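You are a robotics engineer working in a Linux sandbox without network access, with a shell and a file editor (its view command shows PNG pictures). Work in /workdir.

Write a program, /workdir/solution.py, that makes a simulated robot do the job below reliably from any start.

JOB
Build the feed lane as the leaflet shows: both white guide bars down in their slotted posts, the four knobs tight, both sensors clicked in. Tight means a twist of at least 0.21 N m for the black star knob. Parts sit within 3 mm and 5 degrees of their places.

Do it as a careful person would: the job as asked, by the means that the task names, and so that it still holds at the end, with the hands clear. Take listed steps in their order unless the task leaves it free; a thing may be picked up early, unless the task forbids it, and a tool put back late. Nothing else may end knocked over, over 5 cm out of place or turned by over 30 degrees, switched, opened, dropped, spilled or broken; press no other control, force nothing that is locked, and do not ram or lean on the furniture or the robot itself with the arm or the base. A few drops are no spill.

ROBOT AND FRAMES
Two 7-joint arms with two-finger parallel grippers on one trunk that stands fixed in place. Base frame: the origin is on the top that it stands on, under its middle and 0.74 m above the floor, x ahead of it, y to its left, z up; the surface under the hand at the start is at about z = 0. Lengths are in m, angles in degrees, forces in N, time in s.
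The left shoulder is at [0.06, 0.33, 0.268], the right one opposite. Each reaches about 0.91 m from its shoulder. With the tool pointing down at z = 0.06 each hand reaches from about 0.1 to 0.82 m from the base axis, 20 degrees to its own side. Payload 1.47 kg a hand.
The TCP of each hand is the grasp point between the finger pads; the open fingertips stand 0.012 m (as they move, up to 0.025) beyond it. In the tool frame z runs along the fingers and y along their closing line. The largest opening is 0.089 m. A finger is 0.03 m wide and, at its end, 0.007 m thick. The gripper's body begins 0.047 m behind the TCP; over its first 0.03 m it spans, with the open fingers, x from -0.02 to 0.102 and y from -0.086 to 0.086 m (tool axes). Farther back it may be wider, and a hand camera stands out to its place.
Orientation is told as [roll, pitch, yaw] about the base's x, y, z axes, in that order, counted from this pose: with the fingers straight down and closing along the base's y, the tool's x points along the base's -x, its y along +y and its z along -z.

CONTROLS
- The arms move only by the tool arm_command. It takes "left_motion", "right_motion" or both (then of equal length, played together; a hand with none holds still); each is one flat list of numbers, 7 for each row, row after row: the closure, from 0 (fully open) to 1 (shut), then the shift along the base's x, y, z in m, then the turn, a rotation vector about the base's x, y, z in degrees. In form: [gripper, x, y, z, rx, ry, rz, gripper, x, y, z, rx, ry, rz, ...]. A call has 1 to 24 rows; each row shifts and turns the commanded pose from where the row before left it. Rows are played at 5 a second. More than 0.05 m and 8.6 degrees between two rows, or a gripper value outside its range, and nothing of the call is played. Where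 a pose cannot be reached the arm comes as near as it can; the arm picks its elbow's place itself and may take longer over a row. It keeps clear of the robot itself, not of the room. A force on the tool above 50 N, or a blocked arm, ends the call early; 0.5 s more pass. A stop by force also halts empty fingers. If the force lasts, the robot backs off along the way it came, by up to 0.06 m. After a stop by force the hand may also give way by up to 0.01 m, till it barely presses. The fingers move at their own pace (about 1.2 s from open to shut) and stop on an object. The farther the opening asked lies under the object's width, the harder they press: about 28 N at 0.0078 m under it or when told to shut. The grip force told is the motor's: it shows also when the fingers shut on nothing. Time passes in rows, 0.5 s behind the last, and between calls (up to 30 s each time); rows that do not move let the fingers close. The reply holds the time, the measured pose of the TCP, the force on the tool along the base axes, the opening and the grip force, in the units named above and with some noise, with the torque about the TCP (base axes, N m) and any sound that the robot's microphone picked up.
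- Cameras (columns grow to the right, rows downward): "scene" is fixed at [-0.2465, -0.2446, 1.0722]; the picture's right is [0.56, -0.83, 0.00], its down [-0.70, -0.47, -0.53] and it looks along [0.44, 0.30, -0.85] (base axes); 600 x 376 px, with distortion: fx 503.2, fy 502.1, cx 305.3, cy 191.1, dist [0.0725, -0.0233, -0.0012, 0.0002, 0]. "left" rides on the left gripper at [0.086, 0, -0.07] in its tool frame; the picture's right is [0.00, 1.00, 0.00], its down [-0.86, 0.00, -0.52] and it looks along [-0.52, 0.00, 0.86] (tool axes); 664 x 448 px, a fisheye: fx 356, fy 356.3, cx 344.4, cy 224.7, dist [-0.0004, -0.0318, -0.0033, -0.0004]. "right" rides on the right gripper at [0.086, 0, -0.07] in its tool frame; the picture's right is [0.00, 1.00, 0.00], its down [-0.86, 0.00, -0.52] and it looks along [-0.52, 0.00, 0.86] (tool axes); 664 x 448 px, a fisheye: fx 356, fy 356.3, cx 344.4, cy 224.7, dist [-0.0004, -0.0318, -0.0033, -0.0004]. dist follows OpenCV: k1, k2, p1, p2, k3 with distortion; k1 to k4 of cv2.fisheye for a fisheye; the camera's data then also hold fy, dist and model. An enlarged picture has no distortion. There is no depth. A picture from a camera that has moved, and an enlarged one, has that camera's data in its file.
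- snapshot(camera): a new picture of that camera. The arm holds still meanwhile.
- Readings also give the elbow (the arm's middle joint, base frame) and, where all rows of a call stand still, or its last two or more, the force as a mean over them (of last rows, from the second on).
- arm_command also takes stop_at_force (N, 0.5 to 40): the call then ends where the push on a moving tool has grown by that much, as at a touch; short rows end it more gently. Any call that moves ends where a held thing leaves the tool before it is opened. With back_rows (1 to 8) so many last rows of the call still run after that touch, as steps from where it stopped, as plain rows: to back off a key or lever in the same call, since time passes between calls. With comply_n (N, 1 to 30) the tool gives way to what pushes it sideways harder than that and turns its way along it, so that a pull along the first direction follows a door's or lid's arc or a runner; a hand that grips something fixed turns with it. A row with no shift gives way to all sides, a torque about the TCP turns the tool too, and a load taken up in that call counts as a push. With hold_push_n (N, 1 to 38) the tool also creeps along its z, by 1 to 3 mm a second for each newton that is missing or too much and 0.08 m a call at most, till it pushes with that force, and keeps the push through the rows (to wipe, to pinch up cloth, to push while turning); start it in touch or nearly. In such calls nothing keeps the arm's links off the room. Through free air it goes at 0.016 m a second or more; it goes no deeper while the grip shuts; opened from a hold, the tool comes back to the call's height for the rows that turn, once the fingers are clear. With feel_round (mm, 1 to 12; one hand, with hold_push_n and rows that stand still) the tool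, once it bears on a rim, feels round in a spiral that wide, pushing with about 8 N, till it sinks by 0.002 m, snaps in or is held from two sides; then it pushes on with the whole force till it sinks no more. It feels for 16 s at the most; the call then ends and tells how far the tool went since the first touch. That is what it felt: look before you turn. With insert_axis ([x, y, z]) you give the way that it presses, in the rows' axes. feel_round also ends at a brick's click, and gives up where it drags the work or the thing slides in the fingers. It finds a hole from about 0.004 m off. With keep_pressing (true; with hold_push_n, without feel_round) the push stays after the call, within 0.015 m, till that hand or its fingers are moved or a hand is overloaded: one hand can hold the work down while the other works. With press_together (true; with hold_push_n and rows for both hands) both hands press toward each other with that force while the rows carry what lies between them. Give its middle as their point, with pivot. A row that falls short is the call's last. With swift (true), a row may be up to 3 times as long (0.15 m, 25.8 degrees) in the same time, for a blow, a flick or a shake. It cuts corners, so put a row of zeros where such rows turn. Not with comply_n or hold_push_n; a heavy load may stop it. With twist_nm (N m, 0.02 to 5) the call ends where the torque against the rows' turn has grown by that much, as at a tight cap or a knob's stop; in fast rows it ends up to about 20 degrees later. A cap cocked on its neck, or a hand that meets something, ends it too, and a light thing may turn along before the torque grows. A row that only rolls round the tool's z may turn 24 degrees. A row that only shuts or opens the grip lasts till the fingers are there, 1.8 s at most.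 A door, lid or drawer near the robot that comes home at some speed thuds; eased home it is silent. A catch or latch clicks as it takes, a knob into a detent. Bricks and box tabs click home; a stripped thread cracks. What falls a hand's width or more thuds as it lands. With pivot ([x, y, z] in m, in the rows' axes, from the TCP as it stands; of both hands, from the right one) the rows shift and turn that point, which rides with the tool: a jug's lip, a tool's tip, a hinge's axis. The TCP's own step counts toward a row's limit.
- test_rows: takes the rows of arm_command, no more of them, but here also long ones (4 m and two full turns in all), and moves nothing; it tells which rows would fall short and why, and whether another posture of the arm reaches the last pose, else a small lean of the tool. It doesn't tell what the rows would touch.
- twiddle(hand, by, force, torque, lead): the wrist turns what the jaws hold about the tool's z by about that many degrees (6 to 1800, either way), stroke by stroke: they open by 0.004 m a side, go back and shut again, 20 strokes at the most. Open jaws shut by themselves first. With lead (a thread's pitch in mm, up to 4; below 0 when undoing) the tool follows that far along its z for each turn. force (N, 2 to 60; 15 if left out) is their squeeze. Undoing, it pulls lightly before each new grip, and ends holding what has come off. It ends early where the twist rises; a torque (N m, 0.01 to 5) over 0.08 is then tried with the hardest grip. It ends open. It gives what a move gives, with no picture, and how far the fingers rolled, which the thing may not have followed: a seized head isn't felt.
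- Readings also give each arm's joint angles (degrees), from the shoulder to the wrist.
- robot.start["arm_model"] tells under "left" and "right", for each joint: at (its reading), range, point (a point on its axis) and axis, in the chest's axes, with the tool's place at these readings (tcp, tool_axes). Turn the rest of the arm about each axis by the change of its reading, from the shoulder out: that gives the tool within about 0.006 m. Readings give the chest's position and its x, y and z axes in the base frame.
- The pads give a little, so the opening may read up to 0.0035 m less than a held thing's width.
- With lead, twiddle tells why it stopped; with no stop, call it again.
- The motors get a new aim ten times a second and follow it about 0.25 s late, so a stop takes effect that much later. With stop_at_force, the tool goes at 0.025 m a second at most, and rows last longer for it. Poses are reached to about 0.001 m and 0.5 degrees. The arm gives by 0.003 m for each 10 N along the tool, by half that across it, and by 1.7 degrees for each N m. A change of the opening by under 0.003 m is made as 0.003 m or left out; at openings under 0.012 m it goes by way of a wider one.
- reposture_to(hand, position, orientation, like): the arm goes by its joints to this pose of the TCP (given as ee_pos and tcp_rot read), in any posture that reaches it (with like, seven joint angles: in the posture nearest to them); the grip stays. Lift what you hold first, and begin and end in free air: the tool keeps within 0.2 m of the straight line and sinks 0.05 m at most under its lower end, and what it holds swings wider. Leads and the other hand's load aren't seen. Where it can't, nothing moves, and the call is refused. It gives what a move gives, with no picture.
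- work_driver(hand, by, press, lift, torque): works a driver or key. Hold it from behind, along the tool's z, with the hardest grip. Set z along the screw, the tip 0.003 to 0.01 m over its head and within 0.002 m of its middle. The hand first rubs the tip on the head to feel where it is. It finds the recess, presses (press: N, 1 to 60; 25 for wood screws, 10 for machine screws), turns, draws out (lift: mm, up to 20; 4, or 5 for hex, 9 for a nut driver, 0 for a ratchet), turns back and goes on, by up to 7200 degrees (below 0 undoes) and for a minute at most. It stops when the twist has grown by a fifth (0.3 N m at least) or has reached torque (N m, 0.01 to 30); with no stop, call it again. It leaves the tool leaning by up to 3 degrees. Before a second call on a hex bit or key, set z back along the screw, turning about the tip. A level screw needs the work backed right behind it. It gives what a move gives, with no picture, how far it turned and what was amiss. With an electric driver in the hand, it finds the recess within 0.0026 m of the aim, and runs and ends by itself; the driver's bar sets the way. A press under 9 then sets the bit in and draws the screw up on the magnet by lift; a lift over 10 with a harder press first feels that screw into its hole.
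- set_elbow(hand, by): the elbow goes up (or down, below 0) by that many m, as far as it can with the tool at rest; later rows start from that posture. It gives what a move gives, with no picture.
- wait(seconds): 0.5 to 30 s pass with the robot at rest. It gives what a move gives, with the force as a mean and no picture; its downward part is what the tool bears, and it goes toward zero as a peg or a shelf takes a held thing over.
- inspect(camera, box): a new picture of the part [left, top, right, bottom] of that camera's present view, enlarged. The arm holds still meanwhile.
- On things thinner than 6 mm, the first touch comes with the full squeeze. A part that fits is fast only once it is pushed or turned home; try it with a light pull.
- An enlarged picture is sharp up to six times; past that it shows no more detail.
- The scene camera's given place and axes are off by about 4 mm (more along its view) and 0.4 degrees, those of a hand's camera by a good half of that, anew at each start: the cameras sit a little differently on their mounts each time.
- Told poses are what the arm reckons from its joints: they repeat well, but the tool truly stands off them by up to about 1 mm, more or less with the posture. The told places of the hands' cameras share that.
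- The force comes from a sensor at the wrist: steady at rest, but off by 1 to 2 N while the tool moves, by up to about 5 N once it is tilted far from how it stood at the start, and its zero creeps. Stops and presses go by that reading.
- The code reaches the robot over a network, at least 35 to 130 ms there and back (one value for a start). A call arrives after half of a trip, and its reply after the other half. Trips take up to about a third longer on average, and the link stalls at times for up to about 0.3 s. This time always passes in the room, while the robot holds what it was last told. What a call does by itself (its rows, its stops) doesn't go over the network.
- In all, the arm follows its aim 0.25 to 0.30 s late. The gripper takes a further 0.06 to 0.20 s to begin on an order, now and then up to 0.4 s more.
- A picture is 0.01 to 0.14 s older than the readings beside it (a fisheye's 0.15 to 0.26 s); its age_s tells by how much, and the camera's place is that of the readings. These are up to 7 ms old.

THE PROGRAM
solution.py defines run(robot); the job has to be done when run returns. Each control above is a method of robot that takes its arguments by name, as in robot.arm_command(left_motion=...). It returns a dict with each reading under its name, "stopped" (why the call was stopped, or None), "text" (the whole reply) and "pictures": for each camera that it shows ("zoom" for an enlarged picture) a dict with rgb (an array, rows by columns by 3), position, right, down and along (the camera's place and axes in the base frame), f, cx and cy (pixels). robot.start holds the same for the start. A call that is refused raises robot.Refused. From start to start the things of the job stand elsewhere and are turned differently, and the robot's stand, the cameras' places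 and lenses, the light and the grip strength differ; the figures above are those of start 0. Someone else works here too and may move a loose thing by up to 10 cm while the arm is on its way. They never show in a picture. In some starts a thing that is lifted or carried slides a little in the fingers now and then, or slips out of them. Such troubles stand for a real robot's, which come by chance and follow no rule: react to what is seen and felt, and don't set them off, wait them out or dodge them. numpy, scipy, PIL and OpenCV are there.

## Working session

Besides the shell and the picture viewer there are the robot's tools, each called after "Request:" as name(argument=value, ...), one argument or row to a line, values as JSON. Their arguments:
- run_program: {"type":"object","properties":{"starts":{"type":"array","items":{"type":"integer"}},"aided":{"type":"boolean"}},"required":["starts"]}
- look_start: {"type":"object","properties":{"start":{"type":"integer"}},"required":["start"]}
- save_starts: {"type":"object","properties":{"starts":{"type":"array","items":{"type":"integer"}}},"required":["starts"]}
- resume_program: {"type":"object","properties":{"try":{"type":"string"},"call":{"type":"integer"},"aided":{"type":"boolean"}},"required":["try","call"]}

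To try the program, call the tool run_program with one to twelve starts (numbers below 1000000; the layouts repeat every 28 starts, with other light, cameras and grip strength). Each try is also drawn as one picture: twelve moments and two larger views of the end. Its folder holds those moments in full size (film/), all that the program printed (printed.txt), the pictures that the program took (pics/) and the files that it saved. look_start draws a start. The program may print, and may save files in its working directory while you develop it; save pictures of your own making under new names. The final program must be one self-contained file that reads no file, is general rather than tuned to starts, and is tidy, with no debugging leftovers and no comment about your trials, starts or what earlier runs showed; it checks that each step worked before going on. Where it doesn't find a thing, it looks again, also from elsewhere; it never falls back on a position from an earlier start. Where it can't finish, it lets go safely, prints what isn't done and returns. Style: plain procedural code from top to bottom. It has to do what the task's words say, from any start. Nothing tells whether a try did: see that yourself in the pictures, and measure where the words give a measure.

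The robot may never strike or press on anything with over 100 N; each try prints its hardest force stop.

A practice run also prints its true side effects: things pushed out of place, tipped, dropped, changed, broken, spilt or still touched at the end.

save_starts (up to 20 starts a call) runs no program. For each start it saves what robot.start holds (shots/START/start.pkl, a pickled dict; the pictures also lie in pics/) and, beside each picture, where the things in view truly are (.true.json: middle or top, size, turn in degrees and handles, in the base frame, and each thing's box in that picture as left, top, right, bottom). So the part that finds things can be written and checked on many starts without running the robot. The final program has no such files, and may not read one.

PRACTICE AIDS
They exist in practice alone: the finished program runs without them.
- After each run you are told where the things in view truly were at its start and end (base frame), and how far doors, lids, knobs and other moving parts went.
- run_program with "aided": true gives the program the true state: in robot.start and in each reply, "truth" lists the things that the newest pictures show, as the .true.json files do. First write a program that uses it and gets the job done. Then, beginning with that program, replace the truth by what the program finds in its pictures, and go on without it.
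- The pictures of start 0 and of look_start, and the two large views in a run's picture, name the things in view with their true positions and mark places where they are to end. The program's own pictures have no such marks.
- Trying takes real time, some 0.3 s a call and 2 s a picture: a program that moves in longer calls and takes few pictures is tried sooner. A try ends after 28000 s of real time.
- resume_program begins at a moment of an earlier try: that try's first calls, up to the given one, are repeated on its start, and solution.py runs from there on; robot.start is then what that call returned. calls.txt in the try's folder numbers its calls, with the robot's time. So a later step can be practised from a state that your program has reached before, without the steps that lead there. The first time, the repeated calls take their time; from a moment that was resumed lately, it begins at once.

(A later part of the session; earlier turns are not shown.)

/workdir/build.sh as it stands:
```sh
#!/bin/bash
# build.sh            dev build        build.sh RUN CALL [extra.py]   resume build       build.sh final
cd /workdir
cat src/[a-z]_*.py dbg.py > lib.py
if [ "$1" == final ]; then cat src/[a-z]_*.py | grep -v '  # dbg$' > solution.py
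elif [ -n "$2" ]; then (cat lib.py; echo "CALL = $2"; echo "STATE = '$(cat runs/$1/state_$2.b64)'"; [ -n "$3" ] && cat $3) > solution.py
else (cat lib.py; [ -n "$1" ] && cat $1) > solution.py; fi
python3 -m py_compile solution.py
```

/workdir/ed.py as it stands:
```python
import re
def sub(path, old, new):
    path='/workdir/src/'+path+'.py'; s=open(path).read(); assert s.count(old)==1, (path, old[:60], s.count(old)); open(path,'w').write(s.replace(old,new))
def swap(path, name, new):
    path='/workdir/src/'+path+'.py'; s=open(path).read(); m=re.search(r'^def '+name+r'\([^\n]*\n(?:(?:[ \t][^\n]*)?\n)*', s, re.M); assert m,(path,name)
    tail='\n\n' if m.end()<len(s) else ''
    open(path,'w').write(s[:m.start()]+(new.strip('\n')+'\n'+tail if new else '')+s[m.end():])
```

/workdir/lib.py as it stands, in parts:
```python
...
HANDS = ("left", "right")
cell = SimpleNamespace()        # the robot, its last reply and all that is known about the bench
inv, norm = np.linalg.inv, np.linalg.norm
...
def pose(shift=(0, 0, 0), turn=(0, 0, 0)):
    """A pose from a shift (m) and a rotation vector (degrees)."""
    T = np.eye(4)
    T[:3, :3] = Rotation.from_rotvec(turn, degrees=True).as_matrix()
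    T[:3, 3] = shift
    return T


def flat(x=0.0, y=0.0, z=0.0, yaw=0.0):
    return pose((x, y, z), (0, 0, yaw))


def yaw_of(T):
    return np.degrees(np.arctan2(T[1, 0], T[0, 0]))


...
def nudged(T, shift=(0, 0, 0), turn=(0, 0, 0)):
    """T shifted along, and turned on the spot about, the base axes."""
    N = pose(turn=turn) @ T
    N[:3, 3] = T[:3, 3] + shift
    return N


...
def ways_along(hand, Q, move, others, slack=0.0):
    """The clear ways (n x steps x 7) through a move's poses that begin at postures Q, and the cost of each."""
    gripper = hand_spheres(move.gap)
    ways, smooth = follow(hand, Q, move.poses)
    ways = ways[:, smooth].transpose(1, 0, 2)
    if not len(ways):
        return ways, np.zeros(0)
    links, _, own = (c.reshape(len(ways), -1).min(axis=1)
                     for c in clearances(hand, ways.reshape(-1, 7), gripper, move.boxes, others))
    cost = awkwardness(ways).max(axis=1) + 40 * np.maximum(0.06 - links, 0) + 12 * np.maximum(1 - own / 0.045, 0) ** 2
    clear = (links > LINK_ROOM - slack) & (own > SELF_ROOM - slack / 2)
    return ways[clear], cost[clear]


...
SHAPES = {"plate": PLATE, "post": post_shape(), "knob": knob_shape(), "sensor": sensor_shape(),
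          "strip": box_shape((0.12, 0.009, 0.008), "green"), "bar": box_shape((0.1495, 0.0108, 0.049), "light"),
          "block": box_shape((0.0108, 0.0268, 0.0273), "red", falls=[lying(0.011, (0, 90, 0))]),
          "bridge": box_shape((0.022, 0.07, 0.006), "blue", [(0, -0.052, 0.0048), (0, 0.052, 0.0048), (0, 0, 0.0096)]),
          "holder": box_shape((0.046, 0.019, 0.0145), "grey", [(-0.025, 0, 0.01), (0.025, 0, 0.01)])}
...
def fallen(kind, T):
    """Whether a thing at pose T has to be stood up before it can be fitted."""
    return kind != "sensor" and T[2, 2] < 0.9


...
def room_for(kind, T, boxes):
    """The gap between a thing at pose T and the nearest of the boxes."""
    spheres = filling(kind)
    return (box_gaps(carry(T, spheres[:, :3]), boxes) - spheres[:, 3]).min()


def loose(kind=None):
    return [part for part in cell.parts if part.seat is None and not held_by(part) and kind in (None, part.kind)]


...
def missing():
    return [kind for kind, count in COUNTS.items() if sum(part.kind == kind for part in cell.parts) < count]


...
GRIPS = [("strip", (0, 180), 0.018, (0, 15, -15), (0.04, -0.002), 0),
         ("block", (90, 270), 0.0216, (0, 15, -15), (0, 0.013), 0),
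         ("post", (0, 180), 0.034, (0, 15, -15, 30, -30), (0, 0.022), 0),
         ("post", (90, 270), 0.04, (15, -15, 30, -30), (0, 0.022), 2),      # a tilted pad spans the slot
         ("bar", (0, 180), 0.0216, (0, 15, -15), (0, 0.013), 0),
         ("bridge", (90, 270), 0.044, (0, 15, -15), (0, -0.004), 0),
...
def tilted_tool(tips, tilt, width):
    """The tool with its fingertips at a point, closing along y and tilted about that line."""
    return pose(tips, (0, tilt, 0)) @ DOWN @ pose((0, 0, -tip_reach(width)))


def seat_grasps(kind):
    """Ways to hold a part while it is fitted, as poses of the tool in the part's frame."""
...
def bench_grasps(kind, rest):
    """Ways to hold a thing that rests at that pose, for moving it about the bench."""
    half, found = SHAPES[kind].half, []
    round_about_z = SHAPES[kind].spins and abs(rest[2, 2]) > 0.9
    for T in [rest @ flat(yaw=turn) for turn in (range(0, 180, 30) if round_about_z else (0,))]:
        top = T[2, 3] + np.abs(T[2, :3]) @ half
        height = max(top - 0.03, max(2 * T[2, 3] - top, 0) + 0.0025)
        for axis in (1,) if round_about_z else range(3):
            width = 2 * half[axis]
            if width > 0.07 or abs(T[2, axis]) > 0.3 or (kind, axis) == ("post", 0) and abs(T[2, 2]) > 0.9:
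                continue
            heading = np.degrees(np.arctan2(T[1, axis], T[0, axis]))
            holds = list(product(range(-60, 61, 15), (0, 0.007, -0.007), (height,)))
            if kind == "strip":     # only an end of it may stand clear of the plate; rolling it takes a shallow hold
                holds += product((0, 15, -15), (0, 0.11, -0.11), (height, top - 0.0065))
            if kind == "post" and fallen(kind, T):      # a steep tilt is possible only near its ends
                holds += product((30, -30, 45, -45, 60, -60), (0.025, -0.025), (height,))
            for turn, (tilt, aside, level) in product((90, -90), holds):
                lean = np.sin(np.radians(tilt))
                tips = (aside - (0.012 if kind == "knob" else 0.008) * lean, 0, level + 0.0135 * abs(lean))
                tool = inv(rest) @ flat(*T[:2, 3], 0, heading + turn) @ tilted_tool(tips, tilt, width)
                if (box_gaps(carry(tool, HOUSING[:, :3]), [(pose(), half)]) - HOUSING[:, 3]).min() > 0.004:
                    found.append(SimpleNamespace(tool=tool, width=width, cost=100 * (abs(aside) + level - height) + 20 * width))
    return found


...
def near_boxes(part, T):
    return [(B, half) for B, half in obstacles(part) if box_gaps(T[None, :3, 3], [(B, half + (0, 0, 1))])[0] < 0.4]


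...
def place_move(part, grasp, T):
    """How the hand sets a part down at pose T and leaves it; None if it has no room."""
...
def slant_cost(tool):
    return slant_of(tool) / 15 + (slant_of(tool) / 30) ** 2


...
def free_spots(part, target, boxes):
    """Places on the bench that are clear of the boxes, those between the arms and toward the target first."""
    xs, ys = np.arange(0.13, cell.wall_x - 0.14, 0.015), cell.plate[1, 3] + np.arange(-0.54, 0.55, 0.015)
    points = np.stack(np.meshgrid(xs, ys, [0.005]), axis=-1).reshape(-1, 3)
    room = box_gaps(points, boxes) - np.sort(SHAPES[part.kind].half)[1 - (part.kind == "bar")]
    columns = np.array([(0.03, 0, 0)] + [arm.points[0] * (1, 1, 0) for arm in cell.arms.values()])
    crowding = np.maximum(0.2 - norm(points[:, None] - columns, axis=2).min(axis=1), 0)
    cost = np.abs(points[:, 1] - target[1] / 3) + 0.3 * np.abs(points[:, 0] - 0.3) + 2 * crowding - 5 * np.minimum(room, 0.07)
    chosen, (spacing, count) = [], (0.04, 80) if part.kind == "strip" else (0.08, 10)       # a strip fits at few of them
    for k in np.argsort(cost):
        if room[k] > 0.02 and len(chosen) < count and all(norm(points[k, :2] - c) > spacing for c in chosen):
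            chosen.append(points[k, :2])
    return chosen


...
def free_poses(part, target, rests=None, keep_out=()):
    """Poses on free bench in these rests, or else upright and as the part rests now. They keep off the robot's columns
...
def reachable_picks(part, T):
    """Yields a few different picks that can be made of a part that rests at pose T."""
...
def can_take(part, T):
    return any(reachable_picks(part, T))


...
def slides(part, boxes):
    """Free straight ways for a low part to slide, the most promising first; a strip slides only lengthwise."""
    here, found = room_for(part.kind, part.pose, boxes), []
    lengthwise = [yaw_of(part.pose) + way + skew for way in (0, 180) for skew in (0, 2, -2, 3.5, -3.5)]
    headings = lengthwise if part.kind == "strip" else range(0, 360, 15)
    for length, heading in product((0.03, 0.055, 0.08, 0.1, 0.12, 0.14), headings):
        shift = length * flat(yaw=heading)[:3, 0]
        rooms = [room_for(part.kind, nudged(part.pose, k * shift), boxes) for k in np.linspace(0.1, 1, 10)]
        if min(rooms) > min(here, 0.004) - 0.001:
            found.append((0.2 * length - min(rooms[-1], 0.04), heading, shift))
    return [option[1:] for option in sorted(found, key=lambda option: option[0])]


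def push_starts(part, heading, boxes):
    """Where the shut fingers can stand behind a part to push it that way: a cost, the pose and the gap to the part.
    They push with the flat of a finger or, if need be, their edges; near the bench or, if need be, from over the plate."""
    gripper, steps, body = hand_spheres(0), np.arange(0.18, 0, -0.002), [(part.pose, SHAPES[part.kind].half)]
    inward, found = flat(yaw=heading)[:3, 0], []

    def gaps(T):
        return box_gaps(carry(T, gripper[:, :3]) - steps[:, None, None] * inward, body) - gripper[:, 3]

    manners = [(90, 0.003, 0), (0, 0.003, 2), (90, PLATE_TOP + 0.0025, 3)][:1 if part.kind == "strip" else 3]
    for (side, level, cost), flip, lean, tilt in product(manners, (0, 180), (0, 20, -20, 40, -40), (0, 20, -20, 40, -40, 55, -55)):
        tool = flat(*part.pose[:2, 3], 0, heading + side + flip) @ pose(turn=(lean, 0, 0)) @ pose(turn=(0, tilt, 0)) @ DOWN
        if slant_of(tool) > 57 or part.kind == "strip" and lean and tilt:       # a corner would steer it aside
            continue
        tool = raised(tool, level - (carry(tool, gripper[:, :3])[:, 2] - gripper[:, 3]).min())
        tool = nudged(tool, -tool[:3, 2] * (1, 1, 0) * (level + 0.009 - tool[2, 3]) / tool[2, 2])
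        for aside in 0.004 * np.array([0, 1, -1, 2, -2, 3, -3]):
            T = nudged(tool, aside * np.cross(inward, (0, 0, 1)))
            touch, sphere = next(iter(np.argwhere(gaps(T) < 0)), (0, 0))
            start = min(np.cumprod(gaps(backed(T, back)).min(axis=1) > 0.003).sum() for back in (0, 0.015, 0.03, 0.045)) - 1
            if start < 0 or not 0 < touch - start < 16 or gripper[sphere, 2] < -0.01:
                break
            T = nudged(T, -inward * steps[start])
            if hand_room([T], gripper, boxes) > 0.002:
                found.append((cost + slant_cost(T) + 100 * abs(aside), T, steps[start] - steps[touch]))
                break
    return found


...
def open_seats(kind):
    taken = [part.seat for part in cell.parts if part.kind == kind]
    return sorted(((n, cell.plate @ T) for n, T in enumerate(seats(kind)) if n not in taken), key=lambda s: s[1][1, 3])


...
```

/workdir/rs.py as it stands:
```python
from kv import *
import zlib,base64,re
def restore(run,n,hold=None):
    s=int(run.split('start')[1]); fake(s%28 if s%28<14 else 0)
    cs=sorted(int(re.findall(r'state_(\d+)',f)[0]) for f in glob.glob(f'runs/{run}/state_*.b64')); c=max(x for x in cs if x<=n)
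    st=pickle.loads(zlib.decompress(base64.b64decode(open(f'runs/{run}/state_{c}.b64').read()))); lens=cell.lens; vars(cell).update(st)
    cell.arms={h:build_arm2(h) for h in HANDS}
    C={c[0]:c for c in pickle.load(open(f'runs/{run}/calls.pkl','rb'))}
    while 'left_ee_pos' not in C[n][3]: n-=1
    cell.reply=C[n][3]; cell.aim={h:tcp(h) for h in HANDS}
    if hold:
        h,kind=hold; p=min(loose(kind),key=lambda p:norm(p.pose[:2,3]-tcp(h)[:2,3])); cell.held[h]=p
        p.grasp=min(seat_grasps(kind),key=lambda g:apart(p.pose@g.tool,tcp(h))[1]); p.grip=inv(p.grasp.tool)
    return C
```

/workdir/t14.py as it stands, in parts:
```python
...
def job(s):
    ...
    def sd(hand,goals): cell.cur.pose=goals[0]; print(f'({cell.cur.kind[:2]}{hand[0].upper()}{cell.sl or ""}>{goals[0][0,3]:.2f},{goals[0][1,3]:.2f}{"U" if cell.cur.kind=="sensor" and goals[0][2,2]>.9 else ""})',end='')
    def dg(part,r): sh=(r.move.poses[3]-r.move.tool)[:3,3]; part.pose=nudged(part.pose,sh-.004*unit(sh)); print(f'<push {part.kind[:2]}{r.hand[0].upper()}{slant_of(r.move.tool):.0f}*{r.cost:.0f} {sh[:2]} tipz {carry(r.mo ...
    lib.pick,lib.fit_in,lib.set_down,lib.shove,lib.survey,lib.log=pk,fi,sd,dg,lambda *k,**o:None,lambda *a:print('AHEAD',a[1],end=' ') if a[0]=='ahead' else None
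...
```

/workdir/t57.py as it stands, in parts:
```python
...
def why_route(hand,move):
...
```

```bash
cd /workdir; python3 - <<'E'
from ed import *
sub('h_plan','''            holds = list(product(range(-60, 61, 15), (0, 0.007, -0.007), (height,)))
            if kind == "strip":     # only an end of it may stand clear of the plate; rolling it takes a shallow hold
                holds += product((0, 15, -15), (0, 0.11, -0.11), (height, top - 0.0065))
            if kind == "post" and fallen(kind, T):      # a steep tilt is possible only near its ends
                holds += product((30, -30, 45, -45, 60, -60), (0.025, -0.025), (height,))
            for turn, (tilt, aside, level) in product((90, -90), holds):
                lean = np.sin(np.radians(tilt))
                tips = (aside - (0.012 if kind == "knob" else 0.008) * lean, 0, level + 0.0135 * abs(lean))
                tool = inv(rest) @ flat(*T[:2, 3], 0, heading + turn) @ tilted_tool(tips, tilt, width)
''','''            holds = list(product(range(-60, 61, 15), (0,), (0, 0.007, -0.007), (height,)))
            if kind == "strip":     # only an end of it may stand clear of the plate; rolling it takes a shallow hold
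                holds += product((0, 15, -15), (0,), (0, 0.11, -0.11), (height, top - 0.0065))
            if kind == "post" and fallen(kind, T):      # a steep tilt is possible only near its ends
                holds += product((30, -30, 45, -45, 60, -60), (0,), (0.025, -0.025), (height,))
            if kind == "sensor" and not round_about_z and axis < 2:     # the hand may also lean round its axis
                holds += product((0, 10, -10), (20, -20), (0, 0.007, -0.007), (0.0088,))
            for turn, (tilt, roll, aside, level) in product((90, -90), holds):
                lean = np.sin(np.radians(tilt))
                tips = (aside - (0.012 if kind == "knob" else 0.008) * lean, 0, level + 0.0135 * abs(lean) - T[2, 3])
                tool = inv(rest) @ flat(*T[:3, 3], heading + turn) @ pose(turn=(roll, 0, 0)) @ tilted_tool(tips, tilt, width)
''')
E
./build.sh; export OMP_NUM_THREADS=1; (timeout 560 python3 t60.py push > o1.txt 2>&1 &) ; time timeout 560 python3 t60.py map .15 .16 .172 .185 > o2.txt 2>&1; sleep 10; cat o2.txt; grep -v ' 0.0[23]' o1.txt; grep '^[29][0-9]* ' o1.txt
```

```text
[ 0.172 -0.317  0.013] [0.653 0.758 0.   ]
0.15 -0.37 r 9/-15 r 6/0 r 5/0 r 8/45 r 8/0 r 7/0
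0.15 -0.34   -   -   -   -   -   -
0.15 -0.317   -   -   -   -   - r18/45
0.15 -0.28 r 9/0 l 6/0 r 3/0 r 7/0 l 6/0 r 8/0
0.15 -0.25 l 4/0 l 2/0 l 2/0 l 5/0 l 2/0 l 2/0
0.16 -0.37 r 7/0 r 8/0 r 4/0 r 8/15 r 7/0 r 5/0
0.16 -0.34 r15/0 r11/-15 r11/-45   -   - r12/45
0.16 -0.317 l 7/0 l 6/-30 r 6/0   - r15/45 l 6/30
0.16 -0.28 l 5/0 l 6/0 l 4/0 l 5/0 r18/0 r 8/15
0.16 -0.25 l 3/0 l 1/0 l 1/0 l 6/0 l 2/0 r 6/0
0.172 -0.37 r 6/0 r 7/0 r 4/0 r16/0 r 6/0 r14/0
0.172 -0.34 r15/0 r10/0 r 8/-30   - r15/45 r15/15
0.172 -0.317 l 6/0 l 5/-15 l 5/-45   - r18/45 l 5/30
0.172 -0.28 l 3/0 l 4/0 l 7/0 r 2/0 l 6/45 r 7/0
0.172 -0.25 l 6/0 l 7/0 l 4/0 l 5/0 l 4/0 l 6/0
0.185 -0.37 r 4/0 r 4/0 r 8/0 r 5/0 r 3/0 r12/0
0.185 -0.34   #   #   #   -   #   #
0.185 -0.317   #   #   #   -   #   #
0.185 -0.28   #   #   # l 8/0   #   #
0.185 -0.25   #   #   # l 5/0   #   #
[ 0.172 -0.317  0.013] [0.653 0.758 0.   ]
90 0.055 36 2 ('right', np.float64(3.4), array([-0.34,  0.6 , -0.72]), np.float64(0.009))
105 0.055 37 2 ('right', np.float64(9.2), array([-0.17,  0.62, -0.77]), np.float64(0.022))
120 0.055 30 2 ('right', np.float64(6.0), array([ 0.01, -0.69, -0.72]), np.float64(0.025))
120 0.08 30 2 ('right', np.float64(6.3), array([ 0.01, -0.69, -0.72]), np.float64(0.025))
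120 0.1 30 2 ('right', np.float64(6.3), array([ 0.01, -0.69, -0.72]), np.float64(0.025))
120 0.12 30 2 ('right', np.float64(6.3), array([ 0.01, -0.69, -0.72]), np.float64(0.025))
120 0.14 30 2 ('right', np.float64(6.3), array([ 0.01, -0.69, -0.72]), np.float64(0.025))
135 0.055 18 2 ('right', np.float64(4.1), array([-0.11, -0.8 , -0.59]), np.float64(0.028))
135 0.08 18 2 ('right', np.float64(4.1), array([-0.11, -0.8 , -0.59]), np.float64(0.028))
135 0.1 18 2 ('right', np.float64(4.0), array([-0.11, -0.8 , -0.59]), np.float64(0.028))
135 0.12 18 2 ('right', np.float64(3.7), array([-0.11, -0.8 , -0.59]), np.float64(0.028))
135 0.14 18 2 ('right', np.float64(3.7), array([-0.11, -0.8 , -0.59]), np.float64(0.028))
255 0.055 45 2 ('right', np.float64(8.2), array([-0.17, -0.62, -0.77]), np.float64(0.022))
270 0.055 46 8 ('right', np.float64(2.9), array([-0.34, -0.6 , -0.72]), np.float64(0.009))
90 0.03 36 8 ('right', np.float64(2.2), array([-0.34,  0.6 , -0.72]), np.float64(0.009))
90 0.055 36 2 ('right', np.float64(3.4), array([-0.34,  0.6 , -0.72]), np.float64(0.009))
210 0.03 22 10 ('right', np.float64(2.2), array([-0.35, -0.6 , -0.72]), np.float64(0.025))
225 0.03 17 6 ('right', np.float64(2.3), array([-0.45, -0.45, -0.77]), np.float64(0.022))
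240 0.03 27 8 ('right', np.float64(2.5), array([-0.32, -0.56, -0.77]), np.float64(0.022))
255 0.03 45 24 ('right', np.float64(3.6), array([-0.17, -0.62, -0.77]), np.float64(0.006))
255 0.055 45 2 ('right', np.float64(8.2), array([-0.17, -0.62, -0.77]), np.float64(0.022))
270 0.03 46 18 ('right', np.float64(1.3), array([-0.34, -0.6 , -0.72]), np.float64(0.009))
270 0.055 46 8 ('right', np.float64(2.9), array([-0.34, -0.6 , -0.72]), np.float64(0.009))
real	1m1.771s
user	0m56.359s
sys	0m4.535s
```

```bash
cd /workdir; cat > t65.py <<'E'
from t57 import *
restore('025_start23',175); p=loose('strip')[0]; print(p.pose[:3,3],yaw_of(p.pose),room_for('strip',p.pose,cell.fixed))
b=max(loose('bar'),key=lambda q:q.pose[1,3]); print(b.pose[:3,3])
boxes=[(p.pose,SHAPES['strip'].half+.06)]+[(T,SHAPES['strip'].half+.06) for _,T in open_seats('strip')]
print('picks',len(list(reachable_picks(b,b.pose))),'free',[(T[:2,3].round(2),round(yaw_of(T))) for T in free_poses(b,cell.plate[:3,3],None,boxes)],len(free_poses(b,cell.plate[:3,3])))
bx=near_boxes(p,p.pose); sl=slides(p,bx); print([(round(h),round(norm(s),3)) for h,s in sl])
for d in (-.26,-.24,-.22,-.2,.005,.01,.015,.02,.025): print(d,can_take(p,nudged(p.pose,d*p.pose[:3,0]*np.sign(p.pose[1,0]))))
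for h in {h for h,s in sl}: print(h,len(push_starts(p,h,bx)))
E
OMP_NUM_THREADS=1 python3 t65.py
```

```text
[0.381 0.25  0.008] 90.04178665093356 0.004844533374539002
[0.317 0.414 0.049]
picks 3 free [(array([ 0.33, -0.39]), 0), (array([ 0.33, -0.39]), 180)] 2
[(274, np.float64(0.03)), (272, np.float64(0.03)), (270, np.float64(0.03)), (268, np.float64(0.03)), (274, np.float64(0.055)), (267, np.float64(0.03)), (272, np.float64(0.055)), (270, np.float64(0.055)), (274, np.float64(0.08)), (268, np.float64(0.055)), (272, np.float64(0.08)), (274, np.float64(0.1)), (270, np.float64(0.08)), (272, np.float64(0.1)), (274, np.float64(0.12)), (272, np.float64(0.12)), (270, np.float64(0.1)), (270, np.float64(0.12)), (272, np.float64(0.14)), (274, np.float64(0.14)), (270, np.float64(0.14))]
-0.26 False
-0.24 False
-0.22 False
-0.2 False
0.005 False
0.01 True
0.015 True
0.02 False
0.025 False
266.54178665093355 0
268.04178665093355 0
270.04178665093355 0
272.04178665093355 0
273.54178665093355 0
```

```bash
cd /workdir; python3 - <<'E'
from ed import *
sub('h_plan','''product((0, 15, -15), (0,), (0, 0.11, -0.11), (height, top - 0.0065))''','''product((0, 15, -15), (0,), (0, 0.11, -0.11, 0.119, -0.119), (height, top - 0.0065))''')
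sub('h_plan','''(0.04, 80) if part.kind == "strip" else (0.08, 10)       # a strip fits at few of them''','''(0.04, 80) if SHAPES[part.kind].span > 0.1 else (0.08, 10)      # long things fit at few''')
sub('h_plan','''product((0.03, 0.055, 0.08, 0.1, 0.12, 0.14), headings)''','''product((0.015, 0.03, 0.042, 0.055, 0.068, 0.08, 0.1, 0.12, 0.14), headings)''')
sub('h_plan','''[:1 if part.kind == "strip" else 3]
    for (side''','''[:{"strip": 1, "sensor": 2}.get(part.kind, 3)]
    for (side''')
sub('h_plan','''found.append((cost + slant_cost(T) + 100 * abs(aside), T, steps[start] - steps[touch]))''','''found.append((cost + slant_cost(T) + 100 * abs(aside), T, steps[start] - steps[touch] + 0.003))''')
E
cat > mklay.py <<'E'
from rs import *
for run in sys.argv[1:]:
    s=int(run.split('start')[1]); n=min(int(re.findall(r'state_(\d+)',f)[0]) for f in glob.glob(f'runs/{run}/state_*.b64'))
    restore(run,n); print(s,len(cell.parts),missing()); pickle.dump((cell.plate,cell.parts),open(f'layouts/{s%28}.pkl','wb'))
E
./build.sh; export OMP_NUM_THREADS=1; python3 mklay.py 025_start2{0,1,2,3,4,5,6,7}; sed -i 's/sh-.004\*unit(sh)/sh-.010*unit(sh)/' t14.py; python3 t65.py; python3 t14.py 23 25 13
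```

```text
20 18 []
21 18 []
22 18 []
23 18 []
24 18 []
25 18 []
26 18 []
27 18 []
[0.381 0.25  0.008] 90.04178665093356 0.004844533374539002
[0.317 0.414 0.049]
picks 3 free [(array([ 0.37, -0.36]), 45), (array([ 0.37, -0.36]), -135), (array([ 0.33, -0.39]), 0), (array([ 0.33, -0.39]), 180), (array([ 0.4 , -0.39]), 0), (array([ 0.4 , -0.39]), 180), (array([0.58, 0.48]), 45), (array([0.58, 0.48]), -135), (array([0.58, 0.52]), 45), (array([0.58, 0.52]), 135), (array([0.58, 0.52]), -135), (array([0.58, 0.52]), -45), (array([0.19, 0.58]), 45), (array([0.19, 0.58]), 135), (array([0.19, 0.58]), -135), (array([0.19, 0.58]), -45), (array([0.15, 0.58]), 45), (array([0.15, 0.58]), -135), (array([0.22, 0.61]), 45), (array([0.22, 0.61]), -135), (array([0.57, 0.57]), 90), (array([0.57, 0.57]), -90), (array([0.57, 0.57]), 135), (array([0.57, 0.57]), -45), (array([ 0.34, -0.33]), 90), (array([ 0.34, -0.33]), -90), (array([0.18, 0.63]), 0), (array([0.18, 0.63]), 180), (array([0.18, 0.63]), 45), (array([0.18, 0.63]), -135), (array([0.27, 0.66]), 45), (array([0.27, 0.66]), -135), (array([ 0.54, -0.39]), 0), (array([ 0.54, -0.39]), 180), (array([0.31, 0.67]), 45), (array([0.31, 0.67]), 135), (array([0.31, 0.67]), -135), (array([0.31, 0.67]), -45), (array([ 0.45, -0.39]), 0), (array([ 0.45, -0.39]), 180), (array([0.13, 0.63]), 0), (array([0.13, 0.63]), 180), (array([0.13, 0.63]), 45), (array([0.13, 0.63]), 135), (array([0.13, 0.63]), -135), (array([0.13, 0.63]), -45), (array([0.22, 0.66]), 0), (array([0.22, 0.66]), 180), (array([0.22, 0.66]), 45), (array([0.22, 0.66]), -135), (array([0.54, 0.61]), 0), (array([0.54, 0.61]), 90), (array([0.54, 0.61]), 180), (array([0.54, 0.61]), -90), (array([0.54, 0.61]), 135), (array([0.54, 0.61]), -45), (array([ 0.54, -0.3 ]), 90), (array([ 0.54, -0.3 ]),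 -90), (array([0.58, 0.61]), 90), (array([0.58, 0.61]), -90), (array([0.58, 0.61]), 135), (array([0.58, 0.61]), -45), (array([0.18, 0.67]), 0), (array([0.18, 0.67]), 180), (array([0.18, 0.67]), 45), (array([0.18, 0.67]), -135), (array([ 0.49, -0.39]), 0), (array([ 0.49, -0.39]), 180), (array([0.13, 0.67]), 0), (array([0.13, 0.67]), 180), (array([0.13, 0.67]), 45), (array([0.13, 0.67]), 135), (array([0.13, 0.67]), -135), (array([0.13, 0.67]), -45), (array([0.52, 0.66]), 45), (array([0.52, 0.66]), 135), (array([0.52, 0.66]), -135), (array([0.52, 0.66]), -45), (array([0.57, 0.66]), 135), (array([0.57, 0.66]), -45), (array([0.49, 0.61]), 0), (array([0.49, 0.61]), 180)] 76
[(87, np.float64(0.015)), (274, np.float64(0.015)), (88, np.float64(0.015)), (272, np.float64(0.015)), (90, np.float64(0.015)), (270, np.float64(0.015)), (92, np.float64(0.015)), (268, np.float64(0.015)), (94, np.float64(0.015)), (267, np.float64(0.015)), (274, np.float64(0.03)), (272, np.float64(0.03)), (274, np.float64(0.042)), (270, np.float64(0.03)), (272, np.float64(0.042)), (268, np.float64(0.03)), (274, np.float64(0.055)), (267, np.float64(0.03)), (270, np.float64(0.042)), (272, np.float64(0.055)), (274, np.float64(0.068)), (268, np.float64(0.042)), (270, np.float64(0.055)), (274, np.float64(0.08)), (272, np.float64(0.068)), (268, np.float64(0.055)), (272, np.float64(0.08)), (270, np.float64(0.068)), (274, np.float64(0.1)), (270, np.float64(0.08)), (272, np.float64(0.1)), (274, np.float64(0.12)), (272, np.float64(0.12)), (270, np.float64(0.1)), (270, np.float64(0.12)), (272, np.float64(0.14)), (274, np.float64(0.14)), (270, np.float64(0.14))]
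-0.26 False
-0.24 False
-0.22 False
-0.2 False
0.005 True
0.01 True
0.015 True
0.02 False
0.025 False
266.54178665093355 0
268.04178665093355 0
270.04178665093355 0
272.04178665093355 0
273.54178665093355 0
86.54178665093356 10
88.04178665093356 16
90.04178665093356 16
92.04178665093356 16
93.54178665093356 16
23 stL <push stL40*1 [0.006 0.064] tipz 0.012 z [-0.64  0.06 -0.77] xdot 0.0>[6] (stL15>0.45,0.15) stL blL [7]poR poR poL15 poL15 [6]baL baL brR brL knR+r knL+r (knR>0.45,0.10)[7] knL+l knL+l[10] seR35+r seR35+l 
25 stL stR blR*3 AHEAD knob (knR>0.39,-0.12)[29]poR30 poR30*5[10] poR15 poR*2 [11]baR15 baR brR15 brL knR+r[6] knR+r knR+r knR+r[6] seR45+r (seR>0.39,-0.12)[6] seR45+r*2 
13 stR stR blR AHEAD sensor (seL22*5>0.45,-0.10)[24]poR15 poR15 poR poL*2 [8]baR15 baR brR brR knR+r[9] knR+r knR+l knL+l seR36+r seR35+l 
```

```bash
cd /workdir; cat > t66.py <<'E'
from t57 import *
restore('025_start25',220); p=loose('block')[0]; seat=open_seats('block')[0][1]; print(seat[:3,3])
lib.GRIPS[:]=[g for g in GRIPS if g[0]!='block']+[("block", (90, 270), 0.0216, (0, 15, -15, 30,-30), (0, 0.013), 0),("block", (0, 180), 0.0536, (0, 15, -15, 30,-30,45,-45), (0, 0.013), 0)]
for g in seat_grasps('block'):
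    mv=place_move(p,g,seat); tool=seat@g.tool
    print(f'w{g.width:.3f} z{tool[:3,2].round(2)} x{tool[:3,0].round(1)}',[[why_route(h,mv) for _ in range(3)] for h in HANDS] if mv else '')
E
OMP_NUM_THREADS=1 python3 t66.py
```

```text
[ 0.235 -0.365  0.038]
w0.022 z[-0. -0. -1.] x[ 1.  0. -0.] [['far', 'far', 'far'], ['way l0.061 o0.060', 'way l0.061 o0.060 OK 10.5', 'way l0.061 o0.060 OK 11.6']]
w0.022 z[ 0.  0. -1.] x[-1. -0. -0.] [['far', 'far', 'far'], ['way l0.061 o0.013 OK 12.3', 'way l0.061 o0.013 OK 16.7', 'way l0.061 o0.013 OK 12.3']]
w0.022 z[ 0.26  0.   -0.97] x[1.  0.  0.3] 
w0.022 z[-0.26 -0.   -0.97] x[-1.  -0.   0.3] 
w0.022 z[-0.26 -0.   -0.97] x[ 1.   0.  -0.3] 
w0.022 z[ 0.26  0.   -0.97] x[-1.  -0.  -0.3] 
w0.022 z[ 0.5   0.   -0.87] x[0.9 0.  0.5] 
w0.022 z[-0.5  -0.   -0.87] x[-0.9 -0.   0.5] 
w0.022 z[-0.5  -0.   -0.87] x[ 0.9  0.  -0.5] 
w0.022 z[ 0.5   0.   -0.87] x[-0.9 -0.  -0.5] 
w0.054 z[-0.  0. -1.] x[ 0. -1. -0.] 
w0.054 z[ 0. -0. -1.] x[-0.  1. -0.] 
w0.054 z[ 0.   -0.26 -0.97] x[ 0.  -1.   0.3] 
w0.054 z[-0.    0.26 -0.97] x[-0.   1.   0.3] 
w0.054 z[-0.    0.26 -0.97] x[ 0.  -1.  -0.3] 
w0.054 z[ 0.   -0.26 -0.97] x[-0.   1.  -0.3] 
w0.054 z[ 0.   -0.5  -0.87] x[ 0.  -0.9  0.5] [['way l0.080 o0.022 OK 3.7', 'way l0.080 o0.022 OK 3.7', 'way l0.080 o0.022 OK 3.7'], ['way l0.080 o0.027 OK 4.6', 'way l0.080 o0.027 OK 4.5', 'way l0.080 o0.027 OK 4.6']]
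w0.054 z[-0.    0.5  -0.87] x[-0.   0.9  0.5] 
w0.054 z[-0.    0.5  -0.87] x[ 0.  -0.9 -0.5] 
w0.054 z[ 0.   -0.5  -0.87] x[-0.   0.9 -0.5] [['way l0.080 o0.022 OK 3.7', 'way l0.080 o0.022 OK 3.7', 'way l0.080 o0.022 OK 3.7'], ['way l0.080 o0.027 OK 4.8', 'way l0.080 o0.027 OK 4.6', 'way l0.080 o0.027 OK 4.5']]
w0.054 z[ 0.   -0.71 -0.71] x[ 0.  -0.7  0.7] [['way l0.089 o0.020 OK 4.7', 'way l0.090 o0.020 OK 4.7', 'way l0.090 o0.020 OK 4.4'], ['way l0.090 o0.025 OK 4.0', 'way l0.090 o0.025 OK 3.9', 'way l0.090 o0.025 OK 3.9']]
w0.054 z[-0.    0.71 -0.71] x[-0.   0.7  0.7] [['far', 'far', 'far'], ['way l0.056 o0.051 OK 0.3', 'way l0.056 o0.051 OK 0.3', 'way l0.056 o0.051 OK 0.3']]
w0.054 z[-0.    0.71 -0.71] x[ 0.  -0.7 -0.7] [['far', 'far', 'far'], ['way l0.056 o0.051 OK 0.2', 'way l0.056 o0.051 OK 0.2', 'way l0.056 o0.051 OK 0.2']]
w0.054 z[ 0.   -0.71 -0.71] x[-0.   0.7 -0.7] [['way l0.090 o0.020 OK 4.8', 'way l0.090 o0.020 OK 4.5', 'way l0.090 o0.020 OK 4.5'], ['way l0.090 o0.025 OK 3.9', 'way l0.090 o0.025 OK 3.9', 'way l0.090 o0.025 OK 4.0']]
```

```bash
cd /workdir; python3 - <<'E'
from ed import *
sub('h_plan','''         ("post", (0, 180), 0.034,''','''         ("block", (0, 180), 0.0536, (30, -30, 45, -45), (0, 0.004), 0),
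         ("post", (0, 180), 0.034,''')
sub('c_move','''    return ways[clear], cost[clear]''','''    return ways[clear], np.maximum(cost, 2 * cost - 5)[clear]''')
E
./build.sh; sed -i '/^lib.GRIPS/d' t66.py; export OMP_NUM_THREADS=1; python3 t66.py | grep OK; (python3 t14.py 0 1 2 3 4 5 6 7 8 9 10 11 12 13 > o1.txt 2>&1 &); timeout 570 python3 t14.py 25 14 15 16 17 18 19 20 21 22 23 24 26 27 > o2.txt 2>&1; cat o1.txt o2.txt
```

```text
w0.022 z[-0. -0. -1.] x[ 1.  0. -0.] [['far', 'far', 'far'], ['way l0.061 o0.060', 'way l0.061 o0.060 OK 16.0', 'way l0.061 o0.060 OK 18.1']]
w0.022 z[ 0.  0. -1.] x[-1. -0. -0.] [['far', 'far', 'far'], ['way l0.061 o0.013 OK 19.6', 'way l0.061 o0.013 OK 27.8', 'way l0.061 o0.013 OK 19.6']]
w0.054 z[ 0.   -0.5  -0.87] x[ 0.  -0.9  0.5] [['way l0.075 o0.019 OK 4.5', 'way l0.075 o0.019 OK 4.5', 'way l0.075 o0.019 OK 4.5'], ['way l0.075 o0.024 OK 5.4', 'way l0.075 o0.024 OK 4.9', 'way l0.075 o0.024 OK 5.0']]
w0.054 z[ 0.   -0.5  -0.87] x[-0.   0.9 -0.5] [['way l0.075 o0.019 OK 4.4', 'way l0.075 o0.019 OK 4.4', 'way l0.075 o0.019 OK 4.4'], ['way l0.075 o0.024 OK 5.6', 'way l0.075 o0.024 OK 5.2', 'way l0.075 o0.024 OK 4.9']]
w0.054 z[ 0.   -0.71 -0.71] x[ 0.  -0.7  0.7] [['way l0.085 o0.018 OK 5.0', 'way l0.085 o0.018 OK 5.1', 'way l0.085 o0.018 OK 5.0'], ['way l0.085 o0.023 OK 4.5', 'way l0.085 o0.023 OK 4.4', 'way l0.085 o0.023 OK 4.3']]
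w0.054 z[ 0.   -0.71 -0.71] x[-0.   0.7 -0.7] [['way l0.085 o0.018 OK 5.0', 'way l0.085 o0.018 OK 5.8', 'way l0.085 o0.018 OK 5.0'], ['way l0.085 o0.023 OK 4.3', 'way l0.085 o0.023 OK 4.3', 'way l0.085 o0.023 OK 4.3']]
Still running in the background as job /tmp/bash_jobs.1000/57f1db03eef4 (pid 11728).
```

```bash
cd /workdir; cat o1.txt o2.txt | cut -c1-330; export OMP_NUM_THREADS=1; for h in 0.008 0.011; do sed -i "s/(30, -30, 45, -45), (0, 0.0[0-9]*), 0)/(30, -30, 45, -45), (0, $h), 0)/" src/h_plan.py; ./build.sh; python3 t66.py | grep 'far.*OK 0'|cut -c1-150; echo; done
```

```text
0 stR stL blL AHEAD knob (baR>0.34,-0.07)AHEAD knob (poR>0.39,0.11)AHEAD knob (knR30*5>0.19,-0.19)[147]poR*3 poL poL30 poL [6]baR baL15 brR brL15 knL+r knR+r (knL15*3>0.39,0.13)[30] knL+l[6] knL+l[7] seR36+r seL36+l*2 
1 stR stR blL30 [6]poR poR30*4[12] poL [6]baR baL brR brL knR+r (knR15*2>0.45,-0.10)[16] knR+r[10] knR+l (seR>0.45,-0.10)[14] seR+r[7] seR35+l 
2 stL stL blR [4]poR poR30 poL poL baR baL brR15 brL knR+r[7] knR+r[6] knL+l knL+l seR36+r*2 (seR15>0.39,0.05)[6] seL45+l 
3 stL stL blL [7]poL poL poL15 poL30 [6]baL baL15 brR brL15 knL+l knR+l knL+l[7] knL+l[6] seL36+l (seL>0.39,0.12)[4] seL35+l*2 
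4 stL stR blL30 poR15 poR poL poR15 baR15 baR brR (brR30*5>0.27,0.05)[7] brR knR+r[9] knR+r knR+l knL+l (seR>0.45,-0.14)[4] seL45+l (seR>0.45,-0.14)[7] seR45+r 
5 stR stR blR*2 [7]poR poL poR [6]baR baL brR brL knR+r knL+r[6] knL+l knL+l seR36+r seR45+l 
6 stR <push stR40*2 [0.005 0.062] tipz 0.012 z [-0.64  0.05 -0.77] xdot 0.0>[6] (stR15>0.45,-0.23) stR blR [5]poR poR15 poL poL [4]baR baL brR15*2 brL knR+r knR+r[9] knL+l (knR15>0.30,0.04)[5] knR+l seR36+r (seR30*2>0.30,0.04U)[16] seR+l 
7 stR stR blR AHEAD sensor <push seR44*2 [-0.006  0.023] tipz 0.009 z [ 0.49  0.49 -0.72] xdot 0.9>AHEAD sensor (seR22*25>0.30,0.07)[63]poR15 poR poR poR 25 stL stR blL30 AHEAD knob (knR>0.39,-0.12)[36]poR30 poR30*5[11] poR15 poR [11]baR15 baR brR15 brL knR+r[7] knR+r knR+r knR+r[5] seR35+r (seR>0.39,-0.12)[6] seR45+r*2 
14 stR (stR>0.30,0.11) stR (poL>0.45,-0.14)[4] (blL15>0.30,0.13)[5] blR [5]poR15 poR15 poL poR [4]baR baR brR brL knR+r[9] knR+r knR+r (knL30>0.30,0.04)[5] knR+r (seR>0.45,-0.14)[6] seR35+r (seR22>0.45,-0.14) seR35+r 
15 stR stR blR [5]poR poR15 poR poL baR baL brR brL knR+r knR+r[10] knR+r (knL60*6>0.30,0.03)[8] knR+r seR45+r (seR15>0.30,0.03)[5] seR45+r 
16 stL <push stL0*2 [0.001 0.129] tipz 0.003 z [ 0. -0. -1.] xdot 0.0>[8] (stL>0.45,0.15) stL blL [4]poR (poR15>0.45,0.11)[6] poL15 poL (poR30*7>0.45,0.06)[8] poL baR baL brR brL knR+r knL+r knL+l (knL30*5>0.45,0.11)[18] knL+l[10] seL35+r (seL22>0.45,0.11)[8] seL35+l 
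17 stL stL blL AHEAD sensor (baR>0.15,-0.07)AHEAD sensor (brR>0.34,-0.37)AHEAD sensor [52]poR poL*2 poL15 poL AHEAD sensor [16]baL baL brR brL knL+r knL+r knR+l knL+r[7] (seR45>0.30,-0.23) seR35+r !! no sensor can be reached [array([ 0.388, -0.099,  0.013])] [8] 
18 stR stL blR [8]poR15 poR15 poR poL [7]baR baR brR brR knR+r[9] knR+r knL+r (knL15>0.30,0.04)[5] knR+r seR35+r seR35+r 
19 stL <push stL40*1 [ 0.004 -0.037] tipz 0.012 z [-0.64 -0.06 -0.77] xdot 0.0> (stL15>0.45,0.24) stL blL [5]poR poR poL poL15 [4]baL baL brR brL knL*4+r knL+l knL+l[10] (knL15>0.30,-0.13)[5] knR+r seL45+r (seL>0.45,0.11)[7] seL35+l 
20 stR stR blR [9]poR15 poL poL poL [9]baR baL brR brL knR+r[4] knR+r[5] knR+r knL+r[5] (seL>0.45,-0.06)[11] seR45+r (seL>0.45,-0.06)[5] seR45+r 
21 stL stL blL 

w0.054 z[-0.    0.71 -0.71] x[-0.   0.7  0.7] [['far', 'far', 'far'], ['way l0.054 o0.051 OK 0.3', 'way l0.054 o0.051 OK 0.4', 'way l0.054 o0.051 OK 0
w0.054 z[-0.    0.71 -0.71] x[ 0.  -0.7 -0.7] [['far', 'far', 'far'], ['way l0.054 o0.051 OK 0.3', 'way l0.054 o0.051 OK 0.3', 'way l0.054 o0.051 OK 0
```

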